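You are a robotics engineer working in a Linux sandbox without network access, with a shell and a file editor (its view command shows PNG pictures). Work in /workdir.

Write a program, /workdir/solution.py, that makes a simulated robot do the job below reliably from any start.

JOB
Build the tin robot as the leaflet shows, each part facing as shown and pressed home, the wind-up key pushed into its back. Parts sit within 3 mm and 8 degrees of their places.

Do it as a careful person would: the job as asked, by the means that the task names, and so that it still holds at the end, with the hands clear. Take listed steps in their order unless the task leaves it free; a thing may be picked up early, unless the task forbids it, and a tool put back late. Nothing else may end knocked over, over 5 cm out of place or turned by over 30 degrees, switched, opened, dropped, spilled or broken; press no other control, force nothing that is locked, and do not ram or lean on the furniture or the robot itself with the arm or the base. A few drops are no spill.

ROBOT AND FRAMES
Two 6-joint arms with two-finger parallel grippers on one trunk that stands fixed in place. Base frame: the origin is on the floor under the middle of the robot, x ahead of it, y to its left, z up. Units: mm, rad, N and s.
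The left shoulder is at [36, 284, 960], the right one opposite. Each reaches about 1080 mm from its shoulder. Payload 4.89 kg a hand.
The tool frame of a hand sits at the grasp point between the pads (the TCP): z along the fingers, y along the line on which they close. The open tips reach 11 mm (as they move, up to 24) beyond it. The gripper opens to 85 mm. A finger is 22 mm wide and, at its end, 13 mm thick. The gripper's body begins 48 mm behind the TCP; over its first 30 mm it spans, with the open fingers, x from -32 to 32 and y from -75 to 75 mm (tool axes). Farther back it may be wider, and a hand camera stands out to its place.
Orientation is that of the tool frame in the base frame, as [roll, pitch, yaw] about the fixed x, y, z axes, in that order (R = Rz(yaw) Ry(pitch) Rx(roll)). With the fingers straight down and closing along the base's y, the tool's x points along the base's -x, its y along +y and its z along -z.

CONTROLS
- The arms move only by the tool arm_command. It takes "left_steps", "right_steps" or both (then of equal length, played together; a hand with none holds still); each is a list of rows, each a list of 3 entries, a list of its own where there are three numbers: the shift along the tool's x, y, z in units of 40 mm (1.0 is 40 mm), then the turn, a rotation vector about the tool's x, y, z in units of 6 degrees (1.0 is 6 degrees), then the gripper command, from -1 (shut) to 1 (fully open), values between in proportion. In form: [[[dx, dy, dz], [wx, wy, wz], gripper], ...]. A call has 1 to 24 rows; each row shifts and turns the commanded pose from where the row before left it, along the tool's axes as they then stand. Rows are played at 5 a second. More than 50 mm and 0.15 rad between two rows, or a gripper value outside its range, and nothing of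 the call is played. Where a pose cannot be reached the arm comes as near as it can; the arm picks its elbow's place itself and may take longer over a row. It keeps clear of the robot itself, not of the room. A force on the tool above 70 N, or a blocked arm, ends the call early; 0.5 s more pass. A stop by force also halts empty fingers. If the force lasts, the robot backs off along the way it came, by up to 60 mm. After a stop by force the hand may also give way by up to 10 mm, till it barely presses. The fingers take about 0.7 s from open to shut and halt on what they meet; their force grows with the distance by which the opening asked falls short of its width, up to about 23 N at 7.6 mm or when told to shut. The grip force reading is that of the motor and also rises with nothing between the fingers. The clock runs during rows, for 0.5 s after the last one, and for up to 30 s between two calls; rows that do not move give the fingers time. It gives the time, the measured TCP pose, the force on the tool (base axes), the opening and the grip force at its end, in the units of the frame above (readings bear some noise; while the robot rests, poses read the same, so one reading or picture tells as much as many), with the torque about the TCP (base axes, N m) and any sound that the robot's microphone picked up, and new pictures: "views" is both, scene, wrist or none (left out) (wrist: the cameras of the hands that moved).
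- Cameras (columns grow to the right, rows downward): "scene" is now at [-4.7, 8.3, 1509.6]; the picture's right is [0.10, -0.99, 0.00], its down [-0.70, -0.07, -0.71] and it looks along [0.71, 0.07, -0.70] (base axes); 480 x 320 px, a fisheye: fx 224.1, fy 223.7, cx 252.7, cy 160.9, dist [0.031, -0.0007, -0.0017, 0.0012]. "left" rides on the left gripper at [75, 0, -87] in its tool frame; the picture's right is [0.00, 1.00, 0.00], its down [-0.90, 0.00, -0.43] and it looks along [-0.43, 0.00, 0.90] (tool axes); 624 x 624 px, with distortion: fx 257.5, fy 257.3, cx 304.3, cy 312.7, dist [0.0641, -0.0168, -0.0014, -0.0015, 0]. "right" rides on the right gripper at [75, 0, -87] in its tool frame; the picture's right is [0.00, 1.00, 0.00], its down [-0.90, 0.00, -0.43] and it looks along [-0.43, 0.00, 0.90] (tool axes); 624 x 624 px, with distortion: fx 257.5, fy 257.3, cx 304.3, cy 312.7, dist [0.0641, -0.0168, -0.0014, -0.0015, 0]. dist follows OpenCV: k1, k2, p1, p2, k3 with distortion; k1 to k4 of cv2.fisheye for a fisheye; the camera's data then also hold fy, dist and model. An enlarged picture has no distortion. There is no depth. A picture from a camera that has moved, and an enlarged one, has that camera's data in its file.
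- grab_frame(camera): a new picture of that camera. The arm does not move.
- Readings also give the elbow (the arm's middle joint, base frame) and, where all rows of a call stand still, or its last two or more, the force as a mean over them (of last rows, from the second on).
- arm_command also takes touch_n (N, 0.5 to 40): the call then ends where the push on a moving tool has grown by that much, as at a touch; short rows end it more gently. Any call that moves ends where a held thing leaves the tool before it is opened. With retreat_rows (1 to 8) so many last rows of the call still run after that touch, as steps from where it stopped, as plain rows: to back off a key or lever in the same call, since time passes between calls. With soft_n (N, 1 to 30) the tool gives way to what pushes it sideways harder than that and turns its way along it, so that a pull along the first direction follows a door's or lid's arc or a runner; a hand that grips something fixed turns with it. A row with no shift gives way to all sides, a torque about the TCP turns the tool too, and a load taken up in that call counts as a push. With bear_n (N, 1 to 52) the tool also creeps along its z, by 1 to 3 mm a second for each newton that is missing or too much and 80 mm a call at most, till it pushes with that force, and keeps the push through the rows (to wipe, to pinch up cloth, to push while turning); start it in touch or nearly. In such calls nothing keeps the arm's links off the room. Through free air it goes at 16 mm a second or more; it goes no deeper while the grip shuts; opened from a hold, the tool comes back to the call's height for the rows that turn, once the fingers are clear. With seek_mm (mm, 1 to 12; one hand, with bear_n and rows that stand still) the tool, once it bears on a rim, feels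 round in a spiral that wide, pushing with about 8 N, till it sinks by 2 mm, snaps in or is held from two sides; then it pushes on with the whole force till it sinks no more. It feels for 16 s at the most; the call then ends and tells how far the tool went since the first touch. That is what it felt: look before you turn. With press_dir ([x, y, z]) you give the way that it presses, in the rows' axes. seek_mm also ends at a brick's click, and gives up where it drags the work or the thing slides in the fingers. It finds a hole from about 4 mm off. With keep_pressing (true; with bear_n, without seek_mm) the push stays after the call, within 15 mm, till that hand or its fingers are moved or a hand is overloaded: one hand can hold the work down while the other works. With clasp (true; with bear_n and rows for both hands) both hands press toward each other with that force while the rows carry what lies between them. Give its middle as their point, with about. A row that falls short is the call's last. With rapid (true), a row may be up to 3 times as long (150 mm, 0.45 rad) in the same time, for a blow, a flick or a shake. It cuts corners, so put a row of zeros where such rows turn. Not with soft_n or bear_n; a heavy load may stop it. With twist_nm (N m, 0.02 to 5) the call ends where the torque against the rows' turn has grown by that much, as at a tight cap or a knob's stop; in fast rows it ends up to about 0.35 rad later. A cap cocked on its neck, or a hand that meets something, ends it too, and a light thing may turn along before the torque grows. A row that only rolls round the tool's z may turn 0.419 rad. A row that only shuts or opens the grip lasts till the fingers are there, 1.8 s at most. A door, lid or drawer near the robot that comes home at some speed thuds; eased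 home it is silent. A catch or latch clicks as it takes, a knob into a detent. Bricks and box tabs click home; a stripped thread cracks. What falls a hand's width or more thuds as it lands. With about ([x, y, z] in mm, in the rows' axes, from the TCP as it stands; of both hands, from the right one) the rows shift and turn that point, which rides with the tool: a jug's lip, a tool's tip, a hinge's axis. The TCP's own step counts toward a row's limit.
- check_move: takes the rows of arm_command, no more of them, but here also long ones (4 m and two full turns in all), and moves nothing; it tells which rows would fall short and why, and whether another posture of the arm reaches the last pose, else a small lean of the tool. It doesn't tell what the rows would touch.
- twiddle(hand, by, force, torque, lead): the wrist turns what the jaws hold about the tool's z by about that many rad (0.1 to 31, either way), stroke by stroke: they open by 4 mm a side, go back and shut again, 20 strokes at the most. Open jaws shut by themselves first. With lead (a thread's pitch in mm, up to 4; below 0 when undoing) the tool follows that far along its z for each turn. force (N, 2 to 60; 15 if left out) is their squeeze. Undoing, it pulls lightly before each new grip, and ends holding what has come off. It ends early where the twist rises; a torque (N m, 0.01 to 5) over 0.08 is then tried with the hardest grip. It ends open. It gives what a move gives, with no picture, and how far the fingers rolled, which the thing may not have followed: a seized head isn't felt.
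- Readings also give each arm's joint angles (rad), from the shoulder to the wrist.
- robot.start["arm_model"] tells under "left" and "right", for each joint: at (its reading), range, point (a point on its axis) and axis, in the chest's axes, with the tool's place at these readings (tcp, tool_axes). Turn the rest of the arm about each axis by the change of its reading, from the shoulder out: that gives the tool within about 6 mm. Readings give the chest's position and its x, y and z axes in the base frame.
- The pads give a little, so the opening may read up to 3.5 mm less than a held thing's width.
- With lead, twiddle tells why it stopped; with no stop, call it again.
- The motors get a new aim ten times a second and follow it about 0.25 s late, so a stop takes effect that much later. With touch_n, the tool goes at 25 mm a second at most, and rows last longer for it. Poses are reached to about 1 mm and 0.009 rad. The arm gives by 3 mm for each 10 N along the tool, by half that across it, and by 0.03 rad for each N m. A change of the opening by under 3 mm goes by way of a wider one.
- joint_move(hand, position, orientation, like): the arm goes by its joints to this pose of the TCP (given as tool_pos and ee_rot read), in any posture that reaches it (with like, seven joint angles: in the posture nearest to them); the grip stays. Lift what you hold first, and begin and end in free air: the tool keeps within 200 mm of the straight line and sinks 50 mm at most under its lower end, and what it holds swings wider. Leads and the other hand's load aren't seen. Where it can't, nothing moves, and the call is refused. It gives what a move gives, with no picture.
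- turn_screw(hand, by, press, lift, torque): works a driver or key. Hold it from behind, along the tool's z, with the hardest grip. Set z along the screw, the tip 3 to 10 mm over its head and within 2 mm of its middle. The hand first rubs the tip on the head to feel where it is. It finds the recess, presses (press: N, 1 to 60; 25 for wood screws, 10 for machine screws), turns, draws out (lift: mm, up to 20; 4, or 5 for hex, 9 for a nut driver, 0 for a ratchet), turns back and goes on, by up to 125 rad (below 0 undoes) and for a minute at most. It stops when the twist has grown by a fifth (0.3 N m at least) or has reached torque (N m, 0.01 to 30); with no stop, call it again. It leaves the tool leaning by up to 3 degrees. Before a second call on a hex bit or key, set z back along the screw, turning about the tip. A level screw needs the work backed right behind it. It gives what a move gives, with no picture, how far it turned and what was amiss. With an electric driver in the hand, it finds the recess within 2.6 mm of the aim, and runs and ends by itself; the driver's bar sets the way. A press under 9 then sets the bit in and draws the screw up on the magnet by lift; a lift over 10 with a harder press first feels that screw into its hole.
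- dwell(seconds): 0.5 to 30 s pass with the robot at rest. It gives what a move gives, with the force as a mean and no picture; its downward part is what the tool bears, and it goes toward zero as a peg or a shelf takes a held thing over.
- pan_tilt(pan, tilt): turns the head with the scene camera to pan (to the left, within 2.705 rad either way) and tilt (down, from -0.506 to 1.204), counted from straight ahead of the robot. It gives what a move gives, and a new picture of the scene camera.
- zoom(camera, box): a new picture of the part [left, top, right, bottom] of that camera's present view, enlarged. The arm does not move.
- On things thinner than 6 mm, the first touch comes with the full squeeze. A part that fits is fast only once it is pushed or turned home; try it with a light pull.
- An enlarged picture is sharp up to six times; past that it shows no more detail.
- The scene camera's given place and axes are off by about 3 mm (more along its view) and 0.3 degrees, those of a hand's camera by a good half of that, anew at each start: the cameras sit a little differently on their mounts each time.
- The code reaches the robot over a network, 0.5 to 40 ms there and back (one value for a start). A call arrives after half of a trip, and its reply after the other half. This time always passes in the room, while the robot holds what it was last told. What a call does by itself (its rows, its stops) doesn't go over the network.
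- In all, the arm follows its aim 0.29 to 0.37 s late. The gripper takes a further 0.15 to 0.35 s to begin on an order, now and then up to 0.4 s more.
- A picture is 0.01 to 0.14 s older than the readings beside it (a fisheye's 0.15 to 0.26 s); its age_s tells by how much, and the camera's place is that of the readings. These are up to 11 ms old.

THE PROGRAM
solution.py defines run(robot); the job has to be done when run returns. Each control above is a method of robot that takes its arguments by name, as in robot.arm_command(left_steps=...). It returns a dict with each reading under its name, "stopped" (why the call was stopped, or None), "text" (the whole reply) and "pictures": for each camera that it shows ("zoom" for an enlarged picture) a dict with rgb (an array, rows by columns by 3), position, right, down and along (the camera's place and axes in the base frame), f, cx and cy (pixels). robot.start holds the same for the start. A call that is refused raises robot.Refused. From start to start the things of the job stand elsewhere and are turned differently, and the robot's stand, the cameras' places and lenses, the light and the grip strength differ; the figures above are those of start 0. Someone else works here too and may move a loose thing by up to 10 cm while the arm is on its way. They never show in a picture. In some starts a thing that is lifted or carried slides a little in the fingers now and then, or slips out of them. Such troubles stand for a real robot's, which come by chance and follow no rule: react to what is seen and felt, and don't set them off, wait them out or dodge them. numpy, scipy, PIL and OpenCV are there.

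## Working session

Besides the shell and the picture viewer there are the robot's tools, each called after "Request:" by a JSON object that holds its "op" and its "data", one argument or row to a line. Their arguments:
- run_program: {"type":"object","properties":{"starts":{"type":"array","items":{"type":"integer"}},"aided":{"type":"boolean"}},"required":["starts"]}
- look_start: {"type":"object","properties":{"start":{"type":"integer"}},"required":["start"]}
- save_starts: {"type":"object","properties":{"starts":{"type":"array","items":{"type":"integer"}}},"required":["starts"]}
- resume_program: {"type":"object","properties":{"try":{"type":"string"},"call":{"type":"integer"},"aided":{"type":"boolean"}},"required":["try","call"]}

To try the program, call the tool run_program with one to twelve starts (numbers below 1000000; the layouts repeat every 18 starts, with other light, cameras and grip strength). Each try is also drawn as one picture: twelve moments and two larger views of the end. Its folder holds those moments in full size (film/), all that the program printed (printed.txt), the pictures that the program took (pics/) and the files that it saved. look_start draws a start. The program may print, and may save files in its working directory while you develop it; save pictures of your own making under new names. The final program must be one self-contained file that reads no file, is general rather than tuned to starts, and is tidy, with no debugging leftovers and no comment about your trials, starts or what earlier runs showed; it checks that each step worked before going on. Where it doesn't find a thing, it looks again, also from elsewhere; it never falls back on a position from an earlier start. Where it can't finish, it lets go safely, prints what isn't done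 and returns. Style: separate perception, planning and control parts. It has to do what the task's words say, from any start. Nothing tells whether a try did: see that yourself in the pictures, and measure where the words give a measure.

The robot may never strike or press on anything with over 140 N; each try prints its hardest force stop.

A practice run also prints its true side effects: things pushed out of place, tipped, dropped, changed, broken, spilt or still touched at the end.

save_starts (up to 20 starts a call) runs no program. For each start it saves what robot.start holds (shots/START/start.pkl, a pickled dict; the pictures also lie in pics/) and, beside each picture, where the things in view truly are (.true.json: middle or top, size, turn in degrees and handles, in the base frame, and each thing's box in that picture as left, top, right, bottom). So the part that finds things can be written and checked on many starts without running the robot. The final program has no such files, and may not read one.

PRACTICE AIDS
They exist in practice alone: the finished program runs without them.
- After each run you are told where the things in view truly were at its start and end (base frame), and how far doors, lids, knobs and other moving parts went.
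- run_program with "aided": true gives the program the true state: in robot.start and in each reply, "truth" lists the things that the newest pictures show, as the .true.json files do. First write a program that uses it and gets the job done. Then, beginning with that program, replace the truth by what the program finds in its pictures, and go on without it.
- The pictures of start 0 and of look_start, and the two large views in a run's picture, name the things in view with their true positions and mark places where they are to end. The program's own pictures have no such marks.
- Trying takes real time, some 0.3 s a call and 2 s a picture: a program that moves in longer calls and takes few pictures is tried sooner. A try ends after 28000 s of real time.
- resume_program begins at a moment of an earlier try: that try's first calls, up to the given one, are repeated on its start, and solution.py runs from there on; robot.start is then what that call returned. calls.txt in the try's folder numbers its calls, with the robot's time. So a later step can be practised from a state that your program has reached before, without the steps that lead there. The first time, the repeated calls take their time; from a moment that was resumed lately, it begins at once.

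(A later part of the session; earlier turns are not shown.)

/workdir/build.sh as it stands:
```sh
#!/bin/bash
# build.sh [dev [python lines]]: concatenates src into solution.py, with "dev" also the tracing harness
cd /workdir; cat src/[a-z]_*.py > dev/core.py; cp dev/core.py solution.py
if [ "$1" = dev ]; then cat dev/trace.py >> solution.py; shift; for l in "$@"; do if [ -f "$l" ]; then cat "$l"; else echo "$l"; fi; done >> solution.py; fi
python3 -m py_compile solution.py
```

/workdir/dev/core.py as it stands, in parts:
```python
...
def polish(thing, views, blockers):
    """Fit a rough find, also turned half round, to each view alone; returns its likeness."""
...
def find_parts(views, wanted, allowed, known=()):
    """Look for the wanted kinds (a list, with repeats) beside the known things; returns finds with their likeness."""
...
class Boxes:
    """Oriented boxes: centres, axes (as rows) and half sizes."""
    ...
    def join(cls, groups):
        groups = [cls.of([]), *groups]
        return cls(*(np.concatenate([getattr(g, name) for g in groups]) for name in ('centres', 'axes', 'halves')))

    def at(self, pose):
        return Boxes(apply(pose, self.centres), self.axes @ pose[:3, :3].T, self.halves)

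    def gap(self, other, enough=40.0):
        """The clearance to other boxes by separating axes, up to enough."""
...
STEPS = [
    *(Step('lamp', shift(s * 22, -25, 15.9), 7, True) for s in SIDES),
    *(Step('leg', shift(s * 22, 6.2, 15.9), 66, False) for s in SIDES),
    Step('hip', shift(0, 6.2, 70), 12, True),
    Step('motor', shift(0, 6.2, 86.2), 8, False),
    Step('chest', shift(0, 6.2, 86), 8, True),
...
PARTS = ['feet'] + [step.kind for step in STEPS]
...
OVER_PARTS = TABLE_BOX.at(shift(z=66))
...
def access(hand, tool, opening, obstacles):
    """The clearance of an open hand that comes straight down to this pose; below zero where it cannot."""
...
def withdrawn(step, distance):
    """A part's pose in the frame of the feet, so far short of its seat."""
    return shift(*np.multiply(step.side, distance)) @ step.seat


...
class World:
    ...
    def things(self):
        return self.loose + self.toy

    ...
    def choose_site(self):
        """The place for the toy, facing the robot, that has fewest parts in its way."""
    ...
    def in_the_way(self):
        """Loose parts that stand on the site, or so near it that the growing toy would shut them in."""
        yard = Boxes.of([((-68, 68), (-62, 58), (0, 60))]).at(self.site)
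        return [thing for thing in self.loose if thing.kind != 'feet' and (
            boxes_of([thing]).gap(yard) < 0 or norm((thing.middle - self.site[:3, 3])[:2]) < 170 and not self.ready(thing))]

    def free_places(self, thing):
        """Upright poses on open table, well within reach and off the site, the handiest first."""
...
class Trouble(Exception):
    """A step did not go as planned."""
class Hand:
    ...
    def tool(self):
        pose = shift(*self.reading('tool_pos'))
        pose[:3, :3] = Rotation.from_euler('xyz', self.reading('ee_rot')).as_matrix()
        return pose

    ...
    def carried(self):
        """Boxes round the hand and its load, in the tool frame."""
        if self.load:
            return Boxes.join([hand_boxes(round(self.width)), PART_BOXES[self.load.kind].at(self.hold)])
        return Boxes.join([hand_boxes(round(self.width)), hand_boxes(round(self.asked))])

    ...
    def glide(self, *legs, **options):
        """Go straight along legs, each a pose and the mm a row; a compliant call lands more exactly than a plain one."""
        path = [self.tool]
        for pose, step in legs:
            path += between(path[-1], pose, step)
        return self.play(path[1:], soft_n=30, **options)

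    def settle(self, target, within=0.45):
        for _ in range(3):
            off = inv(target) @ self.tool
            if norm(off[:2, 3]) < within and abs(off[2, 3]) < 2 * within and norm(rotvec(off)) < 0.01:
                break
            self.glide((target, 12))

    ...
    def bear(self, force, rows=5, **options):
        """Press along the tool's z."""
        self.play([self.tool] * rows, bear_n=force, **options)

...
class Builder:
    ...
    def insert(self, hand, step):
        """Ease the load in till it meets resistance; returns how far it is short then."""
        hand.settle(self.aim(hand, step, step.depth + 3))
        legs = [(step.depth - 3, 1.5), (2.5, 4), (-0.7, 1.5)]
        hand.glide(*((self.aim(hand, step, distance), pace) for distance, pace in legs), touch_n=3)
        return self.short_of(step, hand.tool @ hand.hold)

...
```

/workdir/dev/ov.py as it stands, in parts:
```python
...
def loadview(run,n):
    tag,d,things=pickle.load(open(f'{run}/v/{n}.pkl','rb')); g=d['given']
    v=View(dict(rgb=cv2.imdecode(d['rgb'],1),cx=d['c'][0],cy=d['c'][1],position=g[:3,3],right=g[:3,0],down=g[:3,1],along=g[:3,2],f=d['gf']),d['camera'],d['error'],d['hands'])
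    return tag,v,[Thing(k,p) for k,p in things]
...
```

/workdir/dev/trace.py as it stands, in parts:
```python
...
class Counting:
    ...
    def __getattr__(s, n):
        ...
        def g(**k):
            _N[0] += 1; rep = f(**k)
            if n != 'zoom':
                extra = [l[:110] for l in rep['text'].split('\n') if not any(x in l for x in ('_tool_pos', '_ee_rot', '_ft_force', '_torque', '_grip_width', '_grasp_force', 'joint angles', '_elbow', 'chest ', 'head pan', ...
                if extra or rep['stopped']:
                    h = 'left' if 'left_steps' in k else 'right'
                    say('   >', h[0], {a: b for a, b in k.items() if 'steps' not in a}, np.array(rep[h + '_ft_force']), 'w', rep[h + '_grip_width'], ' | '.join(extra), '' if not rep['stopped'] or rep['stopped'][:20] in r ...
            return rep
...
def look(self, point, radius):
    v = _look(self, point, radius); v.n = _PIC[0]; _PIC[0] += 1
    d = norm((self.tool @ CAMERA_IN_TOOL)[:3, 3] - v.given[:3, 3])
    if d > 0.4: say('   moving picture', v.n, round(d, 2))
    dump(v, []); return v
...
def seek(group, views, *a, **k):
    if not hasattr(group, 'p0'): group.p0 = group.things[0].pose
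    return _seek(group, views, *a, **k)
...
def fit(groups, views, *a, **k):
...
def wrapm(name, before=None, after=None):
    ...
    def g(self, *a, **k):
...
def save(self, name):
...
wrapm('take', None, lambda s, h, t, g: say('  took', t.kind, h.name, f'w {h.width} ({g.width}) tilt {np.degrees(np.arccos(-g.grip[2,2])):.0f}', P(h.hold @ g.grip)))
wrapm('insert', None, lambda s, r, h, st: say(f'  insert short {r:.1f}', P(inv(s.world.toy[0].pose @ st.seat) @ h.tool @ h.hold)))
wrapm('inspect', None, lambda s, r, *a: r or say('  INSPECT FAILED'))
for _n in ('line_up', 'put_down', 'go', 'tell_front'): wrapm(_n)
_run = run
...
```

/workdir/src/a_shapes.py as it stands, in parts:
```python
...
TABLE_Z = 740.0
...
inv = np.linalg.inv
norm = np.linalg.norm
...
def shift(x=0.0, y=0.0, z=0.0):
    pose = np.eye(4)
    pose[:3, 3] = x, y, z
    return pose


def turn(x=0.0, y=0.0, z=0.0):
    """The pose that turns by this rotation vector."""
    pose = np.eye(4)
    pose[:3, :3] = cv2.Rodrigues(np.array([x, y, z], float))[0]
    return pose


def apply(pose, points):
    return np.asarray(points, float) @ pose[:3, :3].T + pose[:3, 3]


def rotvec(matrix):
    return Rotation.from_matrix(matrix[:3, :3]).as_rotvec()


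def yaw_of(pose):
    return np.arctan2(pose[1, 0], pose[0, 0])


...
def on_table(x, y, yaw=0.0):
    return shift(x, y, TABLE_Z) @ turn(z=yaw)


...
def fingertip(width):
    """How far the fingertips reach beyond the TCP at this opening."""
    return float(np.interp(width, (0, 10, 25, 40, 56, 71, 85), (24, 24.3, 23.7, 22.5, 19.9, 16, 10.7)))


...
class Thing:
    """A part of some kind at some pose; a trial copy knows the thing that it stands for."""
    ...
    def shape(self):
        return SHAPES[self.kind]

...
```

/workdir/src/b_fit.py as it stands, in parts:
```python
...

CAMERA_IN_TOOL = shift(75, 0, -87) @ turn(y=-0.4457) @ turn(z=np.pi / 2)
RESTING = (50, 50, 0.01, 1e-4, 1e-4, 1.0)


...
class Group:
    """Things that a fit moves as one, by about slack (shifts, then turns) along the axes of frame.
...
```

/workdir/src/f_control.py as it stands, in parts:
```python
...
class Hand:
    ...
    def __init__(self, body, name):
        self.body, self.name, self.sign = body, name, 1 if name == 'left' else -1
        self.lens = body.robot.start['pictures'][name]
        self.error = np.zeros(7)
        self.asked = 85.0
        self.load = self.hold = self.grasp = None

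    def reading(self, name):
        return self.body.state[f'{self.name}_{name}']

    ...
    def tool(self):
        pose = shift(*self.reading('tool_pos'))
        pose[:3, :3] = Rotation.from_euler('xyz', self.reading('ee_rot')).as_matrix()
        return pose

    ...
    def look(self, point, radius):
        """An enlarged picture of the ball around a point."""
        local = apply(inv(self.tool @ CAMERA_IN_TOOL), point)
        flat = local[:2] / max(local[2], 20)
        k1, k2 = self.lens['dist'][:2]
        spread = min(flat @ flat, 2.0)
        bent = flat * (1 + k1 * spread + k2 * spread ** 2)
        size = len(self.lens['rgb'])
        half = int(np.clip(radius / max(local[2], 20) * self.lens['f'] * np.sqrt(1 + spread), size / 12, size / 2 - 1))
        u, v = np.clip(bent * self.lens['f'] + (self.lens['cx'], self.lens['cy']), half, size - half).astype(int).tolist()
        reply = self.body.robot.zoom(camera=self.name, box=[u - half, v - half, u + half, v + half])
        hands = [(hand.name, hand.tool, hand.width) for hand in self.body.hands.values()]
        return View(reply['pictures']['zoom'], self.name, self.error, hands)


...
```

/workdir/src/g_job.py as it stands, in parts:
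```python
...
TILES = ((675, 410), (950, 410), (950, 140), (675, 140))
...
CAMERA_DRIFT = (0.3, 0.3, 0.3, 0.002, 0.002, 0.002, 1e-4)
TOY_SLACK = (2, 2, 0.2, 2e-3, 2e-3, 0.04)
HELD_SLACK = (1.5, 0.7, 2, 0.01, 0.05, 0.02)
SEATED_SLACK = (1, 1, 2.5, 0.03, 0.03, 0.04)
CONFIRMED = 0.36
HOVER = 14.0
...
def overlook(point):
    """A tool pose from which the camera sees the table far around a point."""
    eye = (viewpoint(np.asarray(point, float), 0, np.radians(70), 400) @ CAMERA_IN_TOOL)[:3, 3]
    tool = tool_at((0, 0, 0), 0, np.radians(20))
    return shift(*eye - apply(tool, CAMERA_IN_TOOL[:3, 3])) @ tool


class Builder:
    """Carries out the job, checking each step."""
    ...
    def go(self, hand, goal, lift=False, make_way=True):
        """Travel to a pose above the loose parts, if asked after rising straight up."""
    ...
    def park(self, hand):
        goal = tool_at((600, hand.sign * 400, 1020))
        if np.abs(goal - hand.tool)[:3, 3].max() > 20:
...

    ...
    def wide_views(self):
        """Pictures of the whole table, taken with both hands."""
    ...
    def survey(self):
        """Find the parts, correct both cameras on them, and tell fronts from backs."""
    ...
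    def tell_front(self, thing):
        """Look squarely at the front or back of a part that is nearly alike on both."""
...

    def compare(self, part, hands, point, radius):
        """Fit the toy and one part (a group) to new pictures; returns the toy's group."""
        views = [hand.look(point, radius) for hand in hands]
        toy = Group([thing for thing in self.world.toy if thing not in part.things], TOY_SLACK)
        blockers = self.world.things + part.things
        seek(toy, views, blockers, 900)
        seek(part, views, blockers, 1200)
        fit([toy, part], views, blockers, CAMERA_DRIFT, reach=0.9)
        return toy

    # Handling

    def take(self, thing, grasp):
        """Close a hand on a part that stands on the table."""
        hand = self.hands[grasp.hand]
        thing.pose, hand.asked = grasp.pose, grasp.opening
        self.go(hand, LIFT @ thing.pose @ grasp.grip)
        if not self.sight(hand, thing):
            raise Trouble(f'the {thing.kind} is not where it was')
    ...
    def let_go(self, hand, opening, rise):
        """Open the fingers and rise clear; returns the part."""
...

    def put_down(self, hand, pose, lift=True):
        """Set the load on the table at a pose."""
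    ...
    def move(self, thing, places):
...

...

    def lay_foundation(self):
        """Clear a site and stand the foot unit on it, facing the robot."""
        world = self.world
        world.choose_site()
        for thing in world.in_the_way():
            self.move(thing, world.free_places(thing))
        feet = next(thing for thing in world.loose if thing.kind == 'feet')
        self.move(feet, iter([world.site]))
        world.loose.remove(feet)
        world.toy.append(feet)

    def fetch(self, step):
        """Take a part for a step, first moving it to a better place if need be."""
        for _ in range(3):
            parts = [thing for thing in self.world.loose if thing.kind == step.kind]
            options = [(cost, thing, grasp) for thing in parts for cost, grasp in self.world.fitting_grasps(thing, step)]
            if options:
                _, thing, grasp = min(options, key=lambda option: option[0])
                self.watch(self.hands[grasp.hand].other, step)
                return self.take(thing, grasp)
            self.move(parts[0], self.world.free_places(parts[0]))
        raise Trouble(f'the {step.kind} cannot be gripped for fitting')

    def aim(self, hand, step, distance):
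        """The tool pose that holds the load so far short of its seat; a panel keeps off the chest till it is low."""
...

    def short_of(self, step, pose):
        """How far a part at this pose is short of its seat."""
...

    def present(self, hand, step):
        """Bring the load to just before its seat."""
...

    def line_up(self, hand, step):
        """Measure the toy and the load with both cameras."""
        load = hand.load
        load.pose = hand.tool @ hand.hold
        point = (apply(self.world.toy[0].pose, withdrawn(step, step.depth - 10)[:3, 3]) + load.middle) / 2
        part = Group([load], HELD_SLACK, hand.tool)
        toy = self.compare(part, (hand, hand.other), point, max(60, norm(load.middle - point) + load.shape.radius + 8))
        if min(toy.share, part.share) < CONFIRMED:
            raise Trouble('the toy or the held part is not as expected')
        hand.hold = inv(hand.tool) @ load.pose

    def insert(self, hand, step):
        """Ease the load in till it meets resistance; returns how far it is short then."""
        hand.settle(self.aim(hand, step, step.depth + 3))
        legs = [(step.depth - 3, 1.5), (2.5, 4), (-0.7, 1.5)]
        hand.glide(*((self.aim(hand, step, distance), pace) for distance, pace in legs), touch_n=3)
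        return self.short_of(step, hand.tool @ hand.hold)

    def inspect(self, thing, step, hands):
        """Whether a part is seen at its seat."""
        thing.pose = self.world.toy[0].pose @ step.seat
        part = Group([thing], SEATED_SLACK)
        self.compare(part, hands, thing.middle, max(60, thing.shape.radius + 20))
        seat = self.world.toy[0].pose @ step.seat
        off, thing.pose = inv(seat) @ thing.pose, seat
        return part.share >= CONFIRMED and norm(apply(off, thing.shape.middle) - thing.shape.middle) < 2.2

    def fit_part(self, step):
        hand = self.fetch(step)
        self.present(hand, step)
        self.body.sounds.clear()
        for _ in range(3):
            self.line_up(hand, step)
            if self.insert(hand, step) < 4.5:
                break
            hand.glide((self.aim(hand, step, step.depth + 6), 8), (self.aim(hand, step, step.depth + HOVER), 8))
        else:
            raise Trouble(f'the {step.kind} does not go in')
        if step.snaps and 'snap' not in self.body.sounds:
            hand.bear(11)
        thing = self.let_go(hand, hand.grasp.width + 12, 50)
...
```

```bash
cd /workdir; sed -i "s/'time:', 'mean force'))\]/'time:', 'mean force', 'joints allow'))]/; s/l\[:110\]/l[:50]/; s/if d > 0.4: say/if d > 1.6: say/" dev/trace.py
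grep -v "moving pic\|   > " runs/021_start0/trace.txt | cut -c1-220 | sed -n '19,45p'; grep "   > " runs/021_start0/trace.txt | tail -7 | sed 's/[a-z]* joints allow[^|]*//' | cut -c1-150
python3 - <<'E'
import sys; sys.path.insert(0,'/workdir/dev')
from ov import *
np.set_printoptions(precision=2,suppress=True)
for n in (0,2,4,8,9,10,17,18,21,22,24,1,3,11,12,13,23,25):
    tag,v,T=loadview('runs/021_start0',n); tool=[h[1] for h in v.hands if h[0]==v.camera][0]
    e=inv(tool@CAMERA_IN_TOOL)@v.given; print(n,v.camera,(inv(tool)@v.given)[:3,3],np.degrees(rotvec(e)))
E
ls runs/021_start0/v | sort -n | tail -3
```

```text
[177 c72]   took lamp right w 18.0 (17.9) tilt 0 [0. 0. 0.] r[0. 0. 0.]
[185 c76]   fit line_up [26, 27] toy 0.58/789 [-0.8  0.2  0.2] r[-0.   0.  -0.2] | lamp 0.63/90 [ 1.3  0.5 -1.1] r[ 0.  -2.5 -0.3]
[190 c80]   insert short 5.7 [-0.3 -0.1  5.7] r[ 0.  -0.1  0.1]
[191 c83]   fit line_up [28, 29] toy 0.57/809 [-0.4  0.1  0.1] r[ 0.   0.  -0.3] | lamp 0.64/93 [ 0.6  0.2 -0.2] r[ 0.1 -1.3 -0. ]
[197 c87]   insert short 2.5 [ 0.4 -0.6  2.5] r[ 0.  -0.1  0.2]
[202 c91]   fit inspect [30] toy 0.57/370 [-1.7  0.   0.1] r[ 0.1  0.1 -0.3] | lamp 0.58/80 [-0.8 -0.6  0.4] r[ 0.4  0.1 -1.5]
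[202 c91] == state 3 leg call 91 cpu 49
[205 c94]   fit take [31] leg 0.46/204 [-0.   0.1 -0. ] r[-0. -0.  0.]
[211 c96]   took leg right w 29.8 (30) tilt 0 [0.2 0.  0.7] r[0. 0. 0.]
[216 c99]   fit line_up [32, 33] toy 0.63/1178 [ 1.7 -0.9  0. ] r[ 0.  -0.2  0. ] | leg 0.54/555 [ 0.1  0.1 -0.9] r[0.2 0.1 0.6]
[225 c102]   insert short 0.4 [0.8 0.4 0.4] r[ 0.  -0.3  0.1]
[228 c105]   fit inspect [34] toy 0.60/454 [-0.6  0.3 -0.2] r[-0.   0.1 -0.2] | leg 0.55/469 [-0.7 -0.1  0.4] r[-0.5 -0.2  2.8]
[228 c105] == state 4 leg call 105 cpu 53
[234 c108]   fit take [35] leg 0.49/207 [ 0.1  0.2 -0. ] r[ 0. -0. -0.]
[242 c111]   took leg left w 28.5 (30) tilt 0 [0.4 0.  0.2] r[0. 0. 0.]
[246 c114]   fit line_up [36, 37] toy 0.48/1426 [ 0.4 -0.6 -0.2] r[-0.  -0.1 -0.2] | leg 0.55/524 [-0.5 -0.3 -0.6] r[ 0.1 -0.1  0.1]
[256 c118]   insert short 0.3 [ 0.5 -0.5  0.3] r[-0.  -0.4 -0.3]
[258 c121]   fit inspect [38] toy 0.46/726 [0.2 0.3 0.1] r[ 0.1  0.  -0.3] | leg 0.55/471 [-0.5 -0.7  0.8] r[ 0.4 -0.3  0.7]
[258 c121] == state 5 hip call 121 cpu 58
[264 c124]   fit take [39] hip 0.53/298 [-0.4  0.1 -0. ] r[-0.  -0.  -0.6]
[272 c127]   took hip left w 56.9 (57) tilt 0 [-0.6  0.  -0.4] r[0. 0. 0.]
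[279 c131]   fit line_up [40, 41] toy 0.49/1485 [-0.7 -0.8  0. ] r[-0.  -0.   0.1] | hip 0.47/364 [-0.9  0.5  0.5] r[-0.2  1.8  0.5]
[287 c135]   insert short 0.4 [-0.4  0.   0.4] r[ 0.1 -0.3  0. ]
[291 c139]   fit inspect [42] toy 0.47/873 [ 0.  -0.3  0.1] r[-0.1  0.   0.1] | hip 0.67/314 [ 1.3  1.5 -0.2] r[-0.4  0.4  0.1]
[291 c139]   INSPECT FAILED
[291 c139] TROUBLE in fit_part the hip is not seen at its seat
[291 c139] Traceback (most recent call last):
[279 c132]    > l {'soft_n': 30} [ 0.3 -0.6 -0.9] w 56.9 
[282 c133]    > l {'soft_n': 30} [0.  0.6 0.6] w 56.9 
[283 c134]    > l {'soft_n': 30} [ 0.1 -0.2 -0.1] w 56.9 
[284 c135]    > l {'soft_n': 30, 'touch_n': 3} [0.1 0.7 2.1] w 56.9 
[287 c136]    > l {'bear_n': 11} [-1.3  1.4  9.8] w 56.9 | heard: snap 
[288 c137]    > l {} [ 0.4 -0.6  0.1] w 69.3 
[290 c138]    > l {'soft_n': 30} [-0.2  0.2  0. ] w 69.3 
0 left [ 76.     0.21 -87.67] [-0.03 -0.11  0.05]
2 left [ 75.99   0.07 -87.45] [-0.05 -0.05  0.02]
4 left [ 76.12   0.3  -87.39] [-0.04 -0.03  0.01]
8 left [ 75.52  -1.1  -87.27] [0.1  0.06 0.08]
9 left [ 75.75   0.45 -87.51] [-0.01 -0.15  0.05]
10 left [ 75.1    1.12 -86.73] [ 0.06 -0.11  0.05]
17 left [ 75.76  -0.26 -87.3 ] [ 0.03 -0.09  0.07]
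18 left [ 76.2   -0.27 -87.1 ] [-0.06 -0.06  0.07]
21 left [ 75.95   0.4  -87.02] [ 0.01 -0.1   0.05]
22 left [ 75.56  -0.09 -87.07] [ 0.05 -0.04  0.01]
24 right [ 75.04   0.3  -87.38] [-0.05 -0.13 -0.03]
1 right [ 75.01   0.5  -87.31] [-0.04 -0.07  0.07]
3 right [ 75.13   0.6  -87.57] [-0.02 -0.05  0.08]
11 right [ 74.21  -0.13 -87.46] [ 0.15 -0.1   0.02]
12 right [ 74.76   0.72 -87.32] [-0.02 -0.14  0.05]
13 right [ 75.55  -0.06 -87.48] [-0.02 -0.02  0.07]
23 right [ 74.84   0.37 -87.47] [ 0.01 -0.13 -0.03]
25 right [ 74.7    0.7  -87.62] [ 0.03 -0.11  0.13]
40.pkl
41.pkl
42.pkl
```

```bash
cd /workdir; python3 - <<'E'
import sys; sys.path.insert(0,'/workdir/dev')
from ov import *
np.set_printoptions(precision=2,suppress=True,linewidth=200)
D={'left':[],'right':[]}
for n in range(43):
    tag,v,T=loadview('runs/021_start0',n); tool=[h[1] for h in v.hands if h[0]==v.camera][0]
    D[v.camera].append((n,tool,v.given))
for h,L in D.items():
    # given = B @ tool @ C
    A=np.vstack([np.c_[t[:3,:3],np.eye(3)] for n,t,g in L]); b=np.concatenate([g[:3,3]-t[:3,3] for n,t,g in L])
    x=np.linalg.lstsq(A,b,rcond=None)[0]; r=(b-A@x).reshape(-1,3); print(h,x,r.std(0),abs(r).max(0))
    b=np.concatenate([np.degrees(rotvec(g@inv(t@CAMERA_IN_TOOL))) for n,t,g in L]); x=np.linalg.lstsq(A,b,rcond=None)[0]; r2=(b-A@x).reshape(-1,3); print('  rot',x,r2.std(0))
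    print(r[:24].T)
E
python3 dev/ov.py runs/021_start0 "[26,27,30,40,41,42]" 3 480
```

```text
left [ 75.09   0.02 -87.43  -0.83   0.26  -0.27] [0.17 0.14 0.14] [0.36 0.37 0.42]
  rot [ 0.01  0.05 -0.03 -0.02 -0.06 -0.12] [0.03 0.03 0.03]
[[-0.11 -0.03 -0.13 -0.2  -0.29  0.19 -0.26 -0.14  0.11  0.12 -0.23 -0.14 -0.08 -0.07  0.36  0.09 -0.01 -0.01 -0.01  0.09  0.13  0.23  0.13  0.25]
 [-0.08 -0.21  0.02  0.14  0.13  0.16 -0.15 -0.16  0.04 -0.09  0.17 -0.13  0.12  0.   -0.37  0.02  0.02  0.02  0.02  0.02  0.02 -0.09  0.3   0.07]
 [ 0.19 -0.01 -0.11 -0.    0.04  0.08 -0.42  0.08  0.29  0.15 -0.05  0.2  -0.   -0.13 -0.08 -0.05 -0.05  0.05 -0.05 -0.05  0.1   0.02 -0.13 -0.1 ]]
right [ 74.96  -0.06 -87.77   0.08   0.63  -0.26] [0.15 0.13 0.15] [0.29 0.23 0.29]
  rot [ 0.02  0.05  0.02 -0.03 -0.06 -0.07] [0.04 0.03 0.04]
[[ 0.03 -0.17 -0.03  0.17 -0.01  0.29 -0.08 -0.07 -0.17 -0.18  0.16  0.02 -0.17 -0.09  0.2   0.16  0.16 -0.14 -0.1 ]
 [-0.08  0.02 -0.08  0.12  0.16  0.15 -0.1  -0.05 -0.13 -0.23  0.13 -0.02  0.05 -0.14 -0.14  0.21  0.21 -0.09 -0.02]
 [-0.19  0.01  0.01 -0.29  0.08 -0.07 -0.13  0.21  0.13 -0.09  0.11 -0.04  0.12 -0.01  0.16  0.2   0.2  -0.2  -0.2 ]]
```

View /tmp/ov.png

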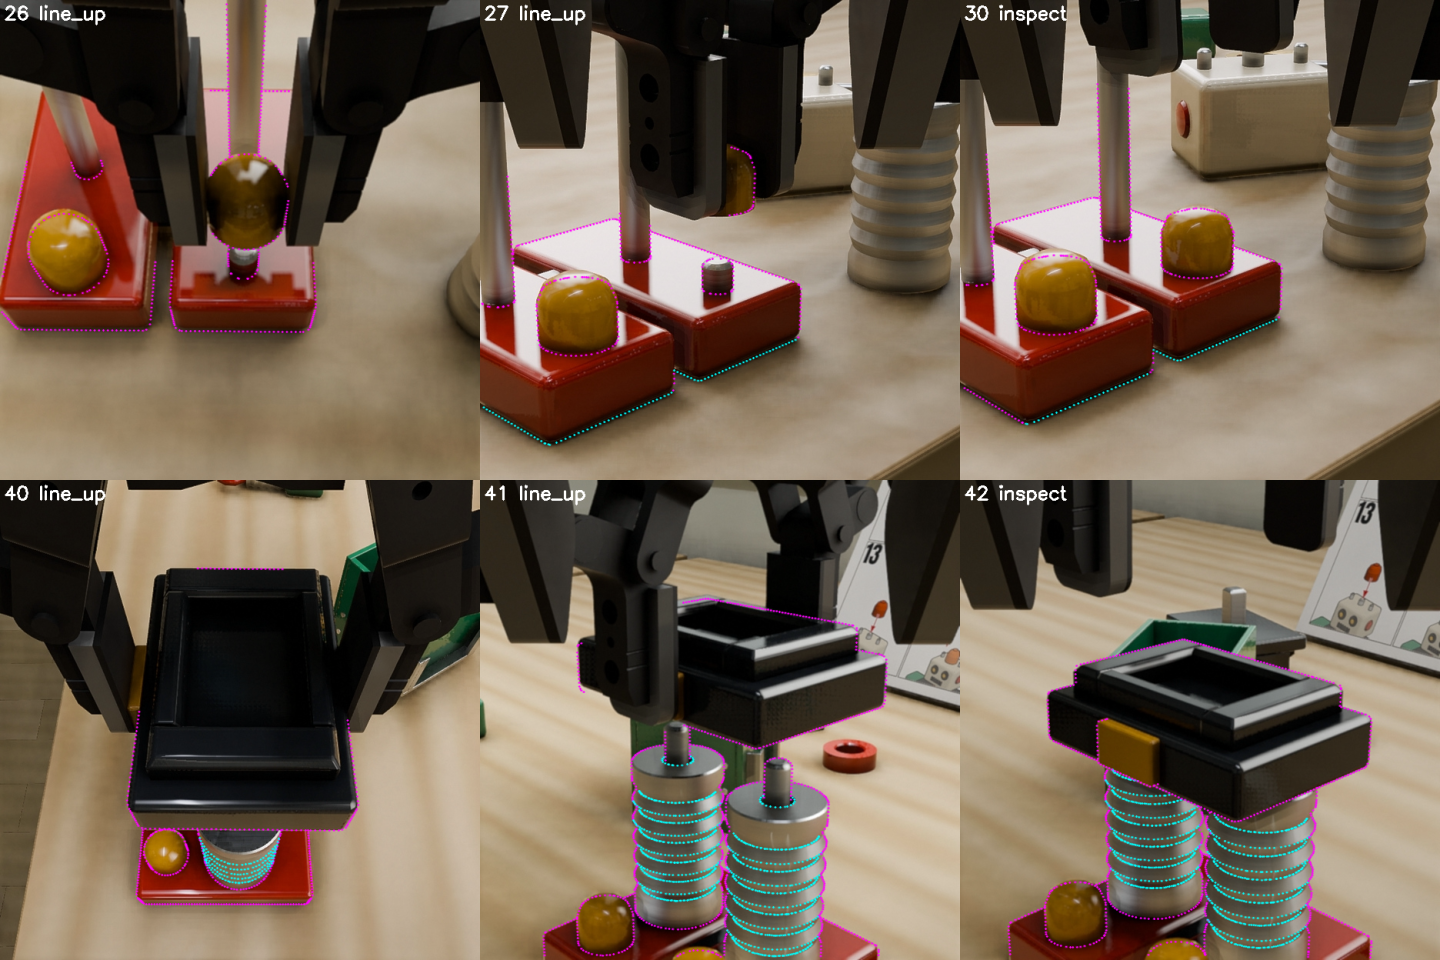

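```bash
cd /workdir; cat > /tmp/ed.py <<'E'
def sub(f,*pairs):
    p='/workdir/src/'+f; s=open(p).read()
    for a,b in zip(pairs[::2],pairs[1::2]):
        assert s.count(a)==1,(s.count(a),a)
        s=s.replace(a,b)
    open(p,'w').write(s)
E
python3 - <<'E'
import sys; sys.path.insert(0,'/tmp')
from ed import sub
sub('b_fit.py','shift(75, 0, -87) @','shift(75, 0, -87.5) @',"RESTING = (50, 50, 0.01, 1e-4, 1e-4, 1.0)\n","")
sub('f_control.py','''        self.error = np.zeros(7)
''','''        self.error, self.offset, self.looks = np.zeros(7), np.zeros(3), 0
''','''        pose = shift(*self.reading('tool_pos'))
''','''        """The tool's pose as read, brought in line with the camera's."""
        pose = shift(*self.offset + self.reading('tool_pos'))
''','''        hands = [(hand.name''','''        self.looks += 1
        self.offset = self.offset + (reply['pictures']['zoom']['position'] - (self.tool @ CAMERA_IN_TOOL)[:3, 3]) / self.looks
        hands = [(hand.name''')
sub('g_job.py','HELD_SLACK = (1.5, 0.7, 2, 0.01, 0.05, 0.02)','HELD_SLACK = (0.7, 0.5, 0.8, 0.008, 0.015, 0.015)','SEATED_SLACK = (1, 1, 2.5,','SEATED_SLACK = (0.3, 0.3, 2.5,')
E
./build.sh dev "RESUME='/workdir/runs/021_start0/s121.pkl'"; sed -n '119,123p' runs/021_start0/calls.txt
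```

```text
119 257.1 s arm_command
120 258.4 s arm_command
121 258.4 s zoom
122 261.6 s arm_command
123 264.5 s arm_command
```

Request:
{"op": "resume_program", "data": {
  "try": "021_start0",
  "call": 121
}}

```text
start 0: the program ran to its end; ended at 387 s after 68 calls; force stops 0; side effects: none; picture: runs/022_start0/film.png
truly, at the start (base frame, mm): robot foot unit middle [818.0, -50.0, 781.0], turned 47.0 degrees; ribbed leg middle [708.0, 6.0, 767.0], turned 41.0 degrees; ribbed leg middle [702.0, -110.0, 767.0], turned 178.0 degrees; clockwork motor middle [674.0, -205.0, 762.0], turned 41.0 degrees; dial panel middle [748.0, -269.0, 761.0], turned -76.0 degrees; wind-up key middle [869.0, -268.0, 747.0], turned -54.0 degrees; neck collar middle [916.0, 71.0, 744.0], turned -17.0 degrees; toe lamp middle [686.0, 268.0, 747.0], turned 19.0 degrees; toe lamp middle [952.0, -361.0, 747.0], turned 169.0 degrees; hip block middle [718.0, 115.0, 752.0], turned 106.0 degrees; chest shell middle [832.0, 89.0, 771.0], turned 32.0 degrees; shoulder yoke middle [955.0, 179.0, 765.0], turned -108.0 degrees; claw arm middle [763.0, 250.0, 752.0], turned -99.0 degrees; claw arm middle [963.0, -284.0, 752.0], turned 58.0 degrees; robot head middle [791.0, -153.0, 761.0], turned 63.0 degrees; head beacon middle [939.0, -11.0, 749.0], turned -36.0 degrees
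truly, at the end (base frame, mm): robot foot unit middle [729.0, -16.0, 781.0], turned -92.0 degrees; ribbed leg middle [734.0, -39.0, 783.0], turned -19.0 degrees; ribbed leg middle [735.0, 5.0, 783.0], turned -100.0 degrees; clockwork motor middle [735.0, -16.0, 848.0], turned 88.0 degrees; dial panel middle [702.0, -15.0, 859.0], turned -92.0 degrees; wind-up key middle [869.0, -268.0, 747.0], turned -54.0 degrees; neck collar middle [916.0, 71.0, 744.0], turned -17.0 degrees; toe lamp middle [704.0, 7.0, 763.0], turned 10.0 degrees; toe lamp middle [703.0, -37.0, 763.0], turned 165.0 degrees; hip block middle [733.0, -16.0, 822.0], turned -92.0 degrees; chest shell middle [731.0, -16.0, 857.0], turned -93.0 degrees; shoulder yoke middle [955.0, 179.0, 765.0], turned -108.0 degrees; claw arm middle [763.0, 250.0, 752.0], turned -99.0 degrees; claw arm middle [963.0, -284.0, 752.0], turned 58.0 degrees; robot head middle [791.0, -153.0, 761.0], turned 63.0 degrees; head beacon middle [939.0, -11.0, 749.0], turned -36.0 degrees
):
  File "solution.py", line 1653, in run
    try: _run(Counting(robot))
         ~~~~^^^^^^^^^^^^^^^^^
  File "solution.py", line 1548, in run
    Builder(robot).build()
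    ~~~~~~~~~~~~~~~~~~~~^^
  File "solution.py", line 1542, in build
    self.fit_part(STEPS[len(self.world.toy) - 1])
    ~~~~~~~~~~~~~^^^^^^^^^^^^^^^^^^^^^^^^^^^^^^^^
  File "solution.py", line 1604, in g
    try: r = f(self, *a, **k)
             ~^^^^^^^^^^^^^^^
  File "solution.py", line 1534, in fit_part
    raise Trouble(f'the {step.kind} is not seen at its seat')
<run_path>.Trouble: the panel is not seen at its seat

parts 9 time 386.9 calls 189 cpu 23
```

```bash
cd /workdir; grep -v "^ \|^Trace" runs/022_start0/trace.txt | cut -c1-170;  python3 dev/ov.py runs/022_start0 "[9,10,11,13,14,15]" 3 480
```

```text
[258 c121] == state 5 hip call 121 cpu 1
[262 c124]   fit take [0] hip 0.52/298 [-0.5 -0.1  0. ] r[-0.   0.  -0.5]
[269 c126]   took hip left w 56.8 (57) tilt 0 [ 0.2  0.  -0.1] r[0. 0. 0.]
[276 c130]   fit line_up [1, 2] toy 0.47/1449 [-0.7 -0.7  0.1] r[-0.1 -0.1 -0.5] | hip 0.52/362 [-0.  -0.4  0.3] r[-0.1  1.1  0.3]
[282 c133]   insert short 0.4 [-0.3  0.6  0.4] r[ 0.2  0.2 -0.3]
[282 c134]    > l {'bear_n': 11} [-2.4 -0.1 10.3] w 56.8 heard: snap 
[287 c137]   fit inspect [3] toy 0.46/878 [ 0.2 -0.1 -0.1] r[-0.  -0.1  0. ] | hip 0.62/314 [0.7 0.4 0.3] r[-0.5  0.7 -0.6]
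[287 c137] == state 6 motor call 137 cpu 4
[295 c140]   fit take [4] motor 0.67/289 [-0.2  0.4 -0. ] r[ 0.  -0.  -0.2]
[301 c142]   took motor right w 28.1 (27.8) tilt 0 [0.1 0.  0.2] r[0. 0. 0.]
[305 c145]   fit line_up [5, 6] toy 0.41/1169 [ 0.6 -0.  -0.2] r[ 0.1  0.2 -0.1] | motor 0.66/446 [ 0.7 -0.  -0.2] r[0.1 0.3 0. ]
[308 c147]    > r {'soft_n': 30, 'touch_n': 3} [0.1 0.6 0.1] w 28.1 stopped in row 8 (right hand): the force on the to 
[311 c147]   insert short 0.3 [-0.2  0.2  0.3] r[-0.1 -0.1  0.2]
[313 c150]   fit inspect [7] toy 0.37/469 [ 0.7 -1.2  0.2] r[-0.   0.2 -0.1] | motor 0.70/262 [0.2 0.1 0.5] r[-0.3  0.2  0.6]
[313 c150] == state 7 chest call 150 cpu 8
[321 c153]   fit take [8] chest 0.49/713 [-0.6  0.6 -0. ] r[ 0.  -0.   0.2]
[328 c155]   took chest left w 50.2 (50) tilt 0 [0.2 0.  0.8] r[0. 0. 0.]
[336 c160]   fit line_up [9, 10] toy 0.43/1580 [-1.4  0.6 -0.2] r[-0.3  0.   0.1] | chest 0.49/1190 [ 0.7  0.2 -0.2] r[-0.1 -0.1 -0.4]
[342 c164]    > l {'soft_n': 30, 'touch_n': 3} [-1.5  0.   0.2] w 50.2 stopped in row 7 (left hand): the force on the too 
[344 c164]   insert short 6.2 [-0.4  0.1  6.2] r[ 0.1  0.1 -0.1]
[345 c167]   fit line_up [11, 12] toy 0.45/1547 [ 0.1 -0.1  0. ] r[-0.2  0.1 -0.1] | chest 0.49/1209 [ 0. -0. -0.] r[-0.1 -0.  -0.1]
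[351 c171]    > l {'soft_n': 30, 'touch_n': 3} [-0.1 -0.2  1. ] w 50.2 stopped in row 9 (left hand): the force on the too 
[353 c171]   insert short 1.5 [ 0.  -0.1  1.5] r[ 0.4 -0.1 -0.3]
[353 c172]    > l {'bear_n': 11} [-1.7  0.5  9.7] w 50.2 heard: snap 
[358 c175]   fit inspect [13] toy 0.42/577 [ 0.7  0.5 -0. ] r[-0.2  0.1  0.1] | chest 0.40/825 [0.3 0.3 0.1] r[-0.3  0.4 -0.6]
[358 c175] == state 8 panel call 175 cpu 17
[366 c178]   fit take [14] panel 0.71/331 [-0.3  0.1 -0. ] r[-0.   0.  -0.2]
[372 c180]   took panel right w 39.9 (40.2) tilt 0 [0.2 0.  0.9] r[0. 0. 0.]
[377 c184]   fit line_up [15, 16] toy 0.40/2068 [-0.2 -0.2  0.3] r[ 0.3 -0.2 -0.6] | panel 0.55/433 [-0.  -0.1 -0.4] r[0.1 1.2 0.1]
[384 c186]   insert short 0.3 [ 0.1 -0.1  0.3] r[-0.3 -0.1 -0.1]
[387 c189]   fit inspect [17] toy 0.40/1043 [ 1.6 -1.3  0.3] r[ 0.3  0.2 -0.2] | panel 0.64/285 [-0.2 -0.1  1.3] r[ 0.2 -0.8 -0.4]
[387 c189]   INSPECT FAILED
[387 c189] TROUBLE in fit_part the panel is not seen at its seat
[387 c189] Traceback (most recent call last):
<run_path>.Trouble: the panel is not seen at its seat

[387 c189] == state end call 189 cpu 23
[387 c189] toy [729.7 -17.7 740.5] r[ -0.2   0.2 -92.6]
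```

View /tmp/ov.png

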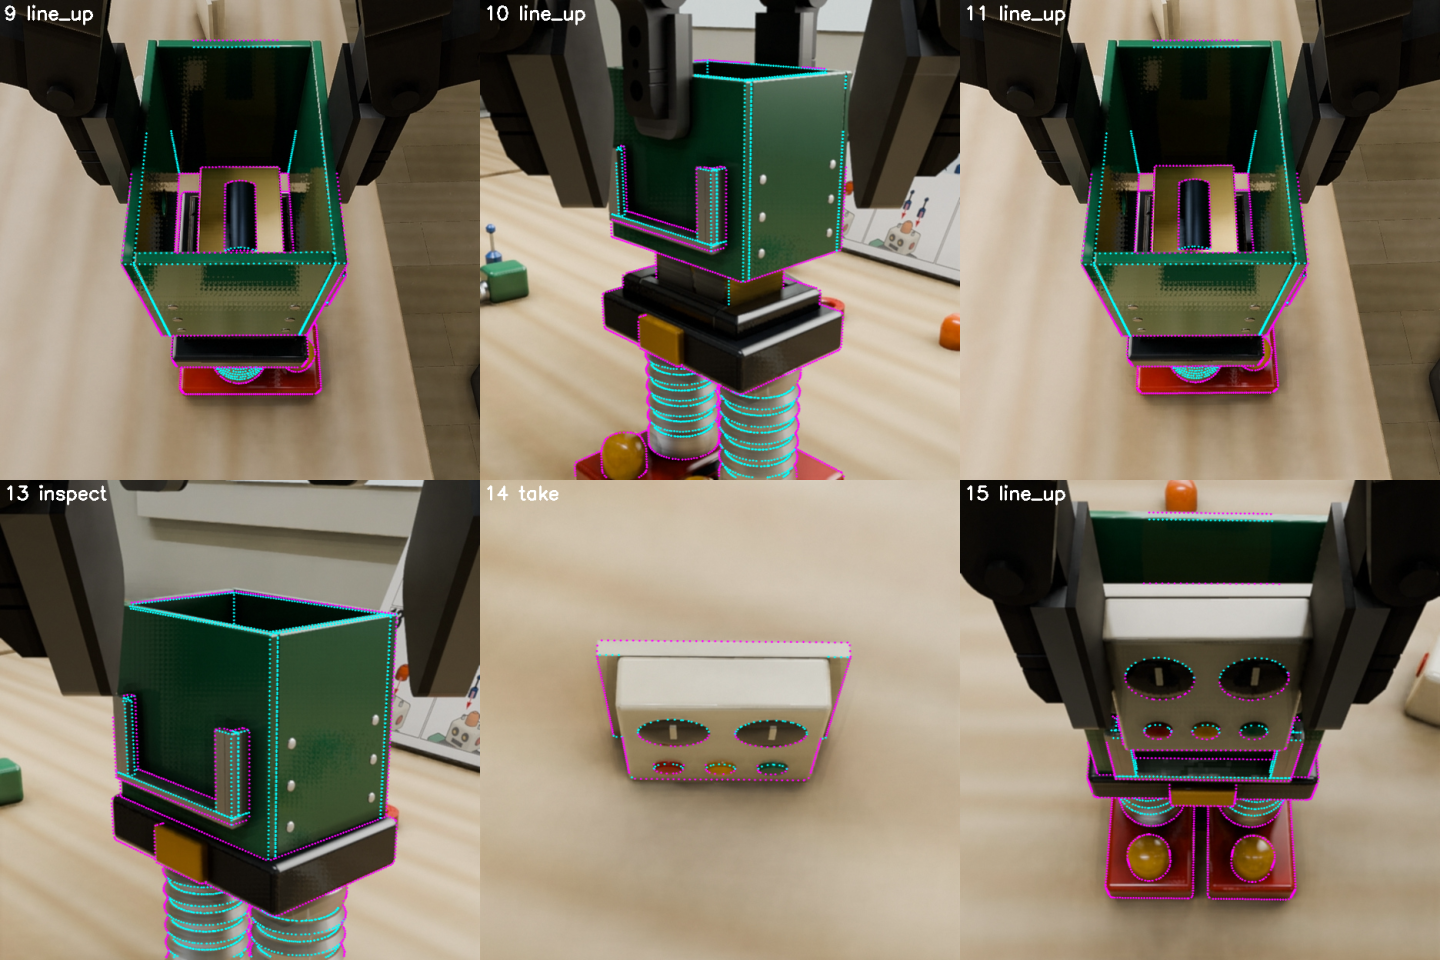

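```bash
cd /workdir; python3 - <<'E'
import sys; sys.path.insert(0,'/tmp')
from ed import sub
p='/workdir/src/g_job.py'; s=open(p).read()
a=s.index('    def compare('); b=s.index('    # Handling')
s=s[:a]+'''    def level_toy(self, point):
        """Stand the believed toy squarely on the table, keeping a point (in its frame) where it is."""
        feet = self.world.toy[0].pose
        level = on_table(*apply(feet, point)[:2], yaw_of(feet)) @ shift(-point[0], -point[1])
        for thing in self.world.toy:
            thing.pose = level @ inv(feet) @ thing.pose

    def look_around(self):
        """Find everything anew."""
        world = self.world
        for hand in self.hands.values():
            self.go(hand, overlook((TILES[0][0], hand.sign * TILES[0][1], TABLE_Z)))
        views = self.wide_views()
        if world.toy:
            toy = Group(world.toy, (6, 6, 0.01, 1e-4, 1e-4, 0.1))
            seek(toy, views, world.things)
            fit([toy], views, world.things, reach=0.9, gap=2.0)
        world.loose = [thing for thing in world.loose if polish(thing, views, [t for t in world.things if t is not thing]) > 0.55]
        missing = collections.Counter(PARTS) - collections.Counter(thing.kind for thing in world.things)
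        found = find_parts(views, missing.elements(), world.room.holds, world.things)
        world.loose += found
        for thing in found:
            self.tell_front(thing)

'''+s[b:]
a=s.index('    def lay_foundation(')
s=s[:a]+'''    def lay_foundation(self):
        """Clear a site and stand the foot unit on it, facing the robot."""
        world = self.world
        world.choose_site()
        for thing in world.in_the_way():
            self.move(thing, world.free_places(thing))
        feet = self.loose('feet')[0]
        self.move(feet, iter([world.site]))
        world.loose.remove(feet)
        world.toy.append(feet)

    def loose(self, kind):
        parts = [thing for thing in self.world.loose if thing.kind == kind]
        if not parts:
            raise Trouble(f'the {kind} is not to be seen')
        return parts

'''+s[s.index('    def fetch('):]
s=s.replace("parts = [thing for thing in self.world.loose if thing.kind == step.kind]","parts = self.loose(step.kind)")
a=s.index('    def line_up(')
s=s[:a]+'''    def line_up(self, hand, step):
        """Measure the toy and the load with both cameras."""
        load = hand.load
        load.pose = hand.tool @ hand.hold
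        self.level_toy(step.seat[:3, 3])
        point = (apply(self.world.toy[0].pose, withdrawn(step, step.depth - 10)[:3, 3]) + load.middle) / 2
        views = [each.look(point, max(60, norm(load.middle - point) + load.shape.radius + 8)) for each in (hand, hand.other)]
        blockers = self.world.things + [load]
        toy, part = Group(self.world.toy, TOY_SLACK), Group([load], HELD_SLACK, hand.tool)
        seek(toy, views, blockers, 600)
        seek(part, views, blockers, 600)
        fit([toy, part], views, blockers, CAMERA_DRIFT, reach=0.9)
        slid = Group([Thing(load.kind, load.pose)], SLID_SLACK, hand.tool @ shift(z=fingertip(hand.width) - 8))
        seek(slid, views, self.world.things)
        fit([slid], views, self.world.things, reach=0.9)
        if slid.share > part.share + 0.05:
            part, load.pose = slid, slid.things[0].pose
        if toy.share < CONFIRMED - 0.05 or part.share < CONFIRMED:
            raise Trouble('the toy or the held part is not as expected')
        hand.hold = inv(hand.tool) @ load.pose

    def insert(self, hand, step):
        """Ease the load in, nudging it past a rim; returns whether it is nearly home."""
        def short():
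            return self.short_of(step, hand.tool @ hand.hold)

        hand.settle(self.aim(hand, step, step.depth + 3))
        for _ in range(3):
            legs = [(self.aim(hand, step, distance), pace) for distance, pace in
                    ((step.depth - 3, 1.5), (2.5, 4), (-0.7, 1.5)) if distance < short() - 0.5]
            hand.glide(*legs, touch_n=3)
            before = short()
            if before > 4 and step.kind != 'key':
                hand.bear(6)
            if short() < 4 or short() > before - 2:
                break
        return short() < 4

    def inspect(self, thing, step, hands):
        """Whether a part of the toy is seen at its seat."""
        toy = self.world.toy
        thing.pose = toy[0].pose @ step.seat
        views = [hand.look(thing.middle, max(60, thing.shape.radius + 20)) for hand in hands]
        part = Group([Thing(thing.kind, thing.pose)], SEATED_SLACK)
        whole = Group(toy, TOY_SLACK)
        seek(whole, views, self.world.things, 600)
        fit([whole], views, self.world.things, reach=0.9, gap=1.5)
        copy, others = Thing(thing.kind, thing.pose), [t for t in self.world.things if t is not thing]
        part = Group([copy], np.add(SEATED_SLACK, (*np.multiply(step.side, 2.5), 0, 0, 0)), shift(*thing.middle) @ turn(z=yaw_of(toy[0].pose)))
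        seek(part, views, others, 900)
        fit([part], views, others, reach=0.9)
        return part.share >= CONFIRMED and norm(copy.middle - thing.middle) < 2.0

    def fit_part(self, step):
        hand = self.fetch(step)
        self.present(hand, step)
        self.body.sounds.clear()
        for _ in range(3):
            self.line_up(hand, step)
            if self.insert(hand, step):
                break
            hand.glide((self.aim(hand, step, step.depth + 6), 8), (self.aim(hand, step, step.depth + HOVER), 8))
        else:
            raise Trouble(f'the {step.kind} does not go in')
        if step.snaps and 'snap' not in self.body.sounds:
            hand.bear(11)
        thing = self.let_go(hand, hand.grasp.width + 12, 50)
        self.world.toy.append(thing)
        self.inspect(thing, step, [hand.other])

    def set_free(self, hand):
        """Get a hand that met trouble up into free air and empty."""
        if hand.load and hand.width < hand.grasp.width - 5:
            hand.load = None
        obstacles = Boxes.join([self.world.obstacles(), OVER_PARTS])
        rise = next((z for z in range(0, 150, 10) if hand.carried.at(shift(z=z) @ hand.tool).gap(obstacles) > 12), 0)
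        if rise:
            hand.glide((shift(z=rise) @ hand.tool, 12))
        if hand.load:
            hand.load.pose = hand.tool @ hand.hold
            obstacles = self.world.obstacles()
            for place in itertools.islice(self.world.free_places(hand.load), 60):
                if access(hand.name, place @ inv(hand.hold), hand.grasp.opening, obstacles) > 6:
                    return self.put_down(hand, place, lift=False)

    def advance(self):
        """Do the next thing that the job needs; returns whether more is left."""
        if not self.world:
            self.survey()
        elif not self.world.toy:
            self.lay_foundation()
        elif len(self.world.toy) <= len(STEPS):
            self.fit_part(STEPS[len(self.world.toy) - 1])
        else:
            for hand in self.hands.values():
                self.park(hand)
            return False
        return True

    def build(self):
        troubles, unsure = 0, False
        while troubles < 5:
            try:
                if unsure and self.world:
                    for hand in self.hands.values():
                        self.set_free(hand)
                    self.look_around()
                unsure = False
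                if not self.advance():
                    return
            except Trouble as trouble:
                print(f'Trouble: {trouble}.')
                troubles, unsure = troubles + 1, True


def run(robot):
    Builder(robot).build()
'''
s=s.replace("        part = Group([Thing(thing.kind, thing.pose)], SEATED_SLACK)\n","")
s=s.replace("SEATED_SLACK = (0.3, 0.3, 2.5,","SLID_SLACK = (3, 0.5, 4, 0.01, 0.12, 0.02)\nSEATED_SLACK = (0.4, 0.4, 0.4,")
open(p,'w').write(s)
p='/workdir/dev/trace.py'; s=open(p).read()
s=s.replace("f'  insert short {r:.1f}'","f'  insert {r}'").replace("'tell_front'): wrapm(_n)","'tell_front', 'set_free'): wrapm(_n)\nwrapm('look_around', lambda s: save(s, 'look_around'), surveyed)")
open(p,'w').write(s)
E
./build.sh dev
```

```text
(no output)
```

Request:
{"op": "run_program", "data": {
  "starts": [2]
}}

```text
start 2: the program ran to its end; ended at 646 s after 302 calls; force stops 0; side effects: tr key is still touched; picture: runs/023_start2/film.png
truly, at the start (base frame, mm): robot foot unit middle [896.0, -233.0, 781.0], turned -20.0 degrees; ribbed leg middle [751.0, -288.0, 767.0], turned 125.0 degrees; ribbed leg middle [766.0, -129.0, 767.0], turned -84.0 degrees; clockwork motor middle [699.0, -78.0, 762.0], turned -96.0 degrees; dial panel middle [1012.0, -387.0, 761.0], turned 152.0 degrees; wind-up key middle [846.0, -121.0, 747.0], turned -176.0 degrees; neck collar middle [878.0, 85.0, 744.0], turned 121.0 degrees; toe lamp middle [965.0, 119.0, 747.0], turned 170.0 degrees; toe lamp middle [820.0, -454.0, 747.0], turned -40.0 degrees; hip block middle [701.0, 81.0, 752.0], turned 120.0 degrees; chest shell middle [802.0, 211.0, 771.0], turned 102.0 degrees; shoulder yoke middle [980.0, -96.0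, 765.0], turned -89.0 degrees; claw arm middle [965.0, 223.0, 752.0], turned 136.0 degrees; claw arm middle [732.0, -349.0, 752.0], turned 81.0 degrees; robot head middle [849.0, -12.0, 761.0], turned 169.0 degrees; head beacon middle [758.0, -184.0, 749.0], turned -63.0 degrees
truly, at the end (base frame, mm): robot foot unit middle [730.0, 60.0, 781.0], turned -90.0 degrees; ribbed leg middle [736.0, 82.0, 783.0], turned -144.0 degrees; ribbed leg middle [737.0, 38.0, 783.0], turned 3.0 degrees; clockwork motor middle [737.0, 60.0, 848.0], turned -90.0 degrees; dial panel middle [704.0, 59.0, 859.0], turned -89.0 degrees; wind-up key middle [820.0, -98.0, 747.0], turned 95.0 degrees; neck collar middle [878.0, 85.0, 744.0], turned 121.0 degrees; toe lamp middle [705.0, 38.0, 763.0], turned -171.0 degrees; hip block middle [735.0, 60.0, 822.0], turned -90.0 degrees; chest shell middle [733.0, 60.0, 857.0], turned -89.0 degrees; shoulder yoke middle [980.0, -96.0, 765.0], turned -89.0 degrees; claw arm middle [965.0, 223.0, 752.0], turned 136.0 degrees; claw arm middle [732.0, -349.0, 752.0], turned 81.0 degrees; robot head middle [849.0, -12.0, 761.0], turned 169.0 degrees; head beacon middle [758.0, -184.0, 749.0], turned -63.0 degrees; aerial middle [820.0, -299.0, 758.0], turned -76.0 degrees
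Trouble: the right hand was stopped: stopped in row 8 (right hand): the held thing left the tool; the commanded pose is now the measured one.
Trouble: the fingers did not find the lamp.
Trouble: the left hand was stopped: stopped in row 10 (left hand): the held thing left the tool; the commanded pose is now the measured one.
Trouble: the left hand has no free way.
Trouble: the left hand has no free way.
parts 9 time 645.9 calls 302 cpu 119
```

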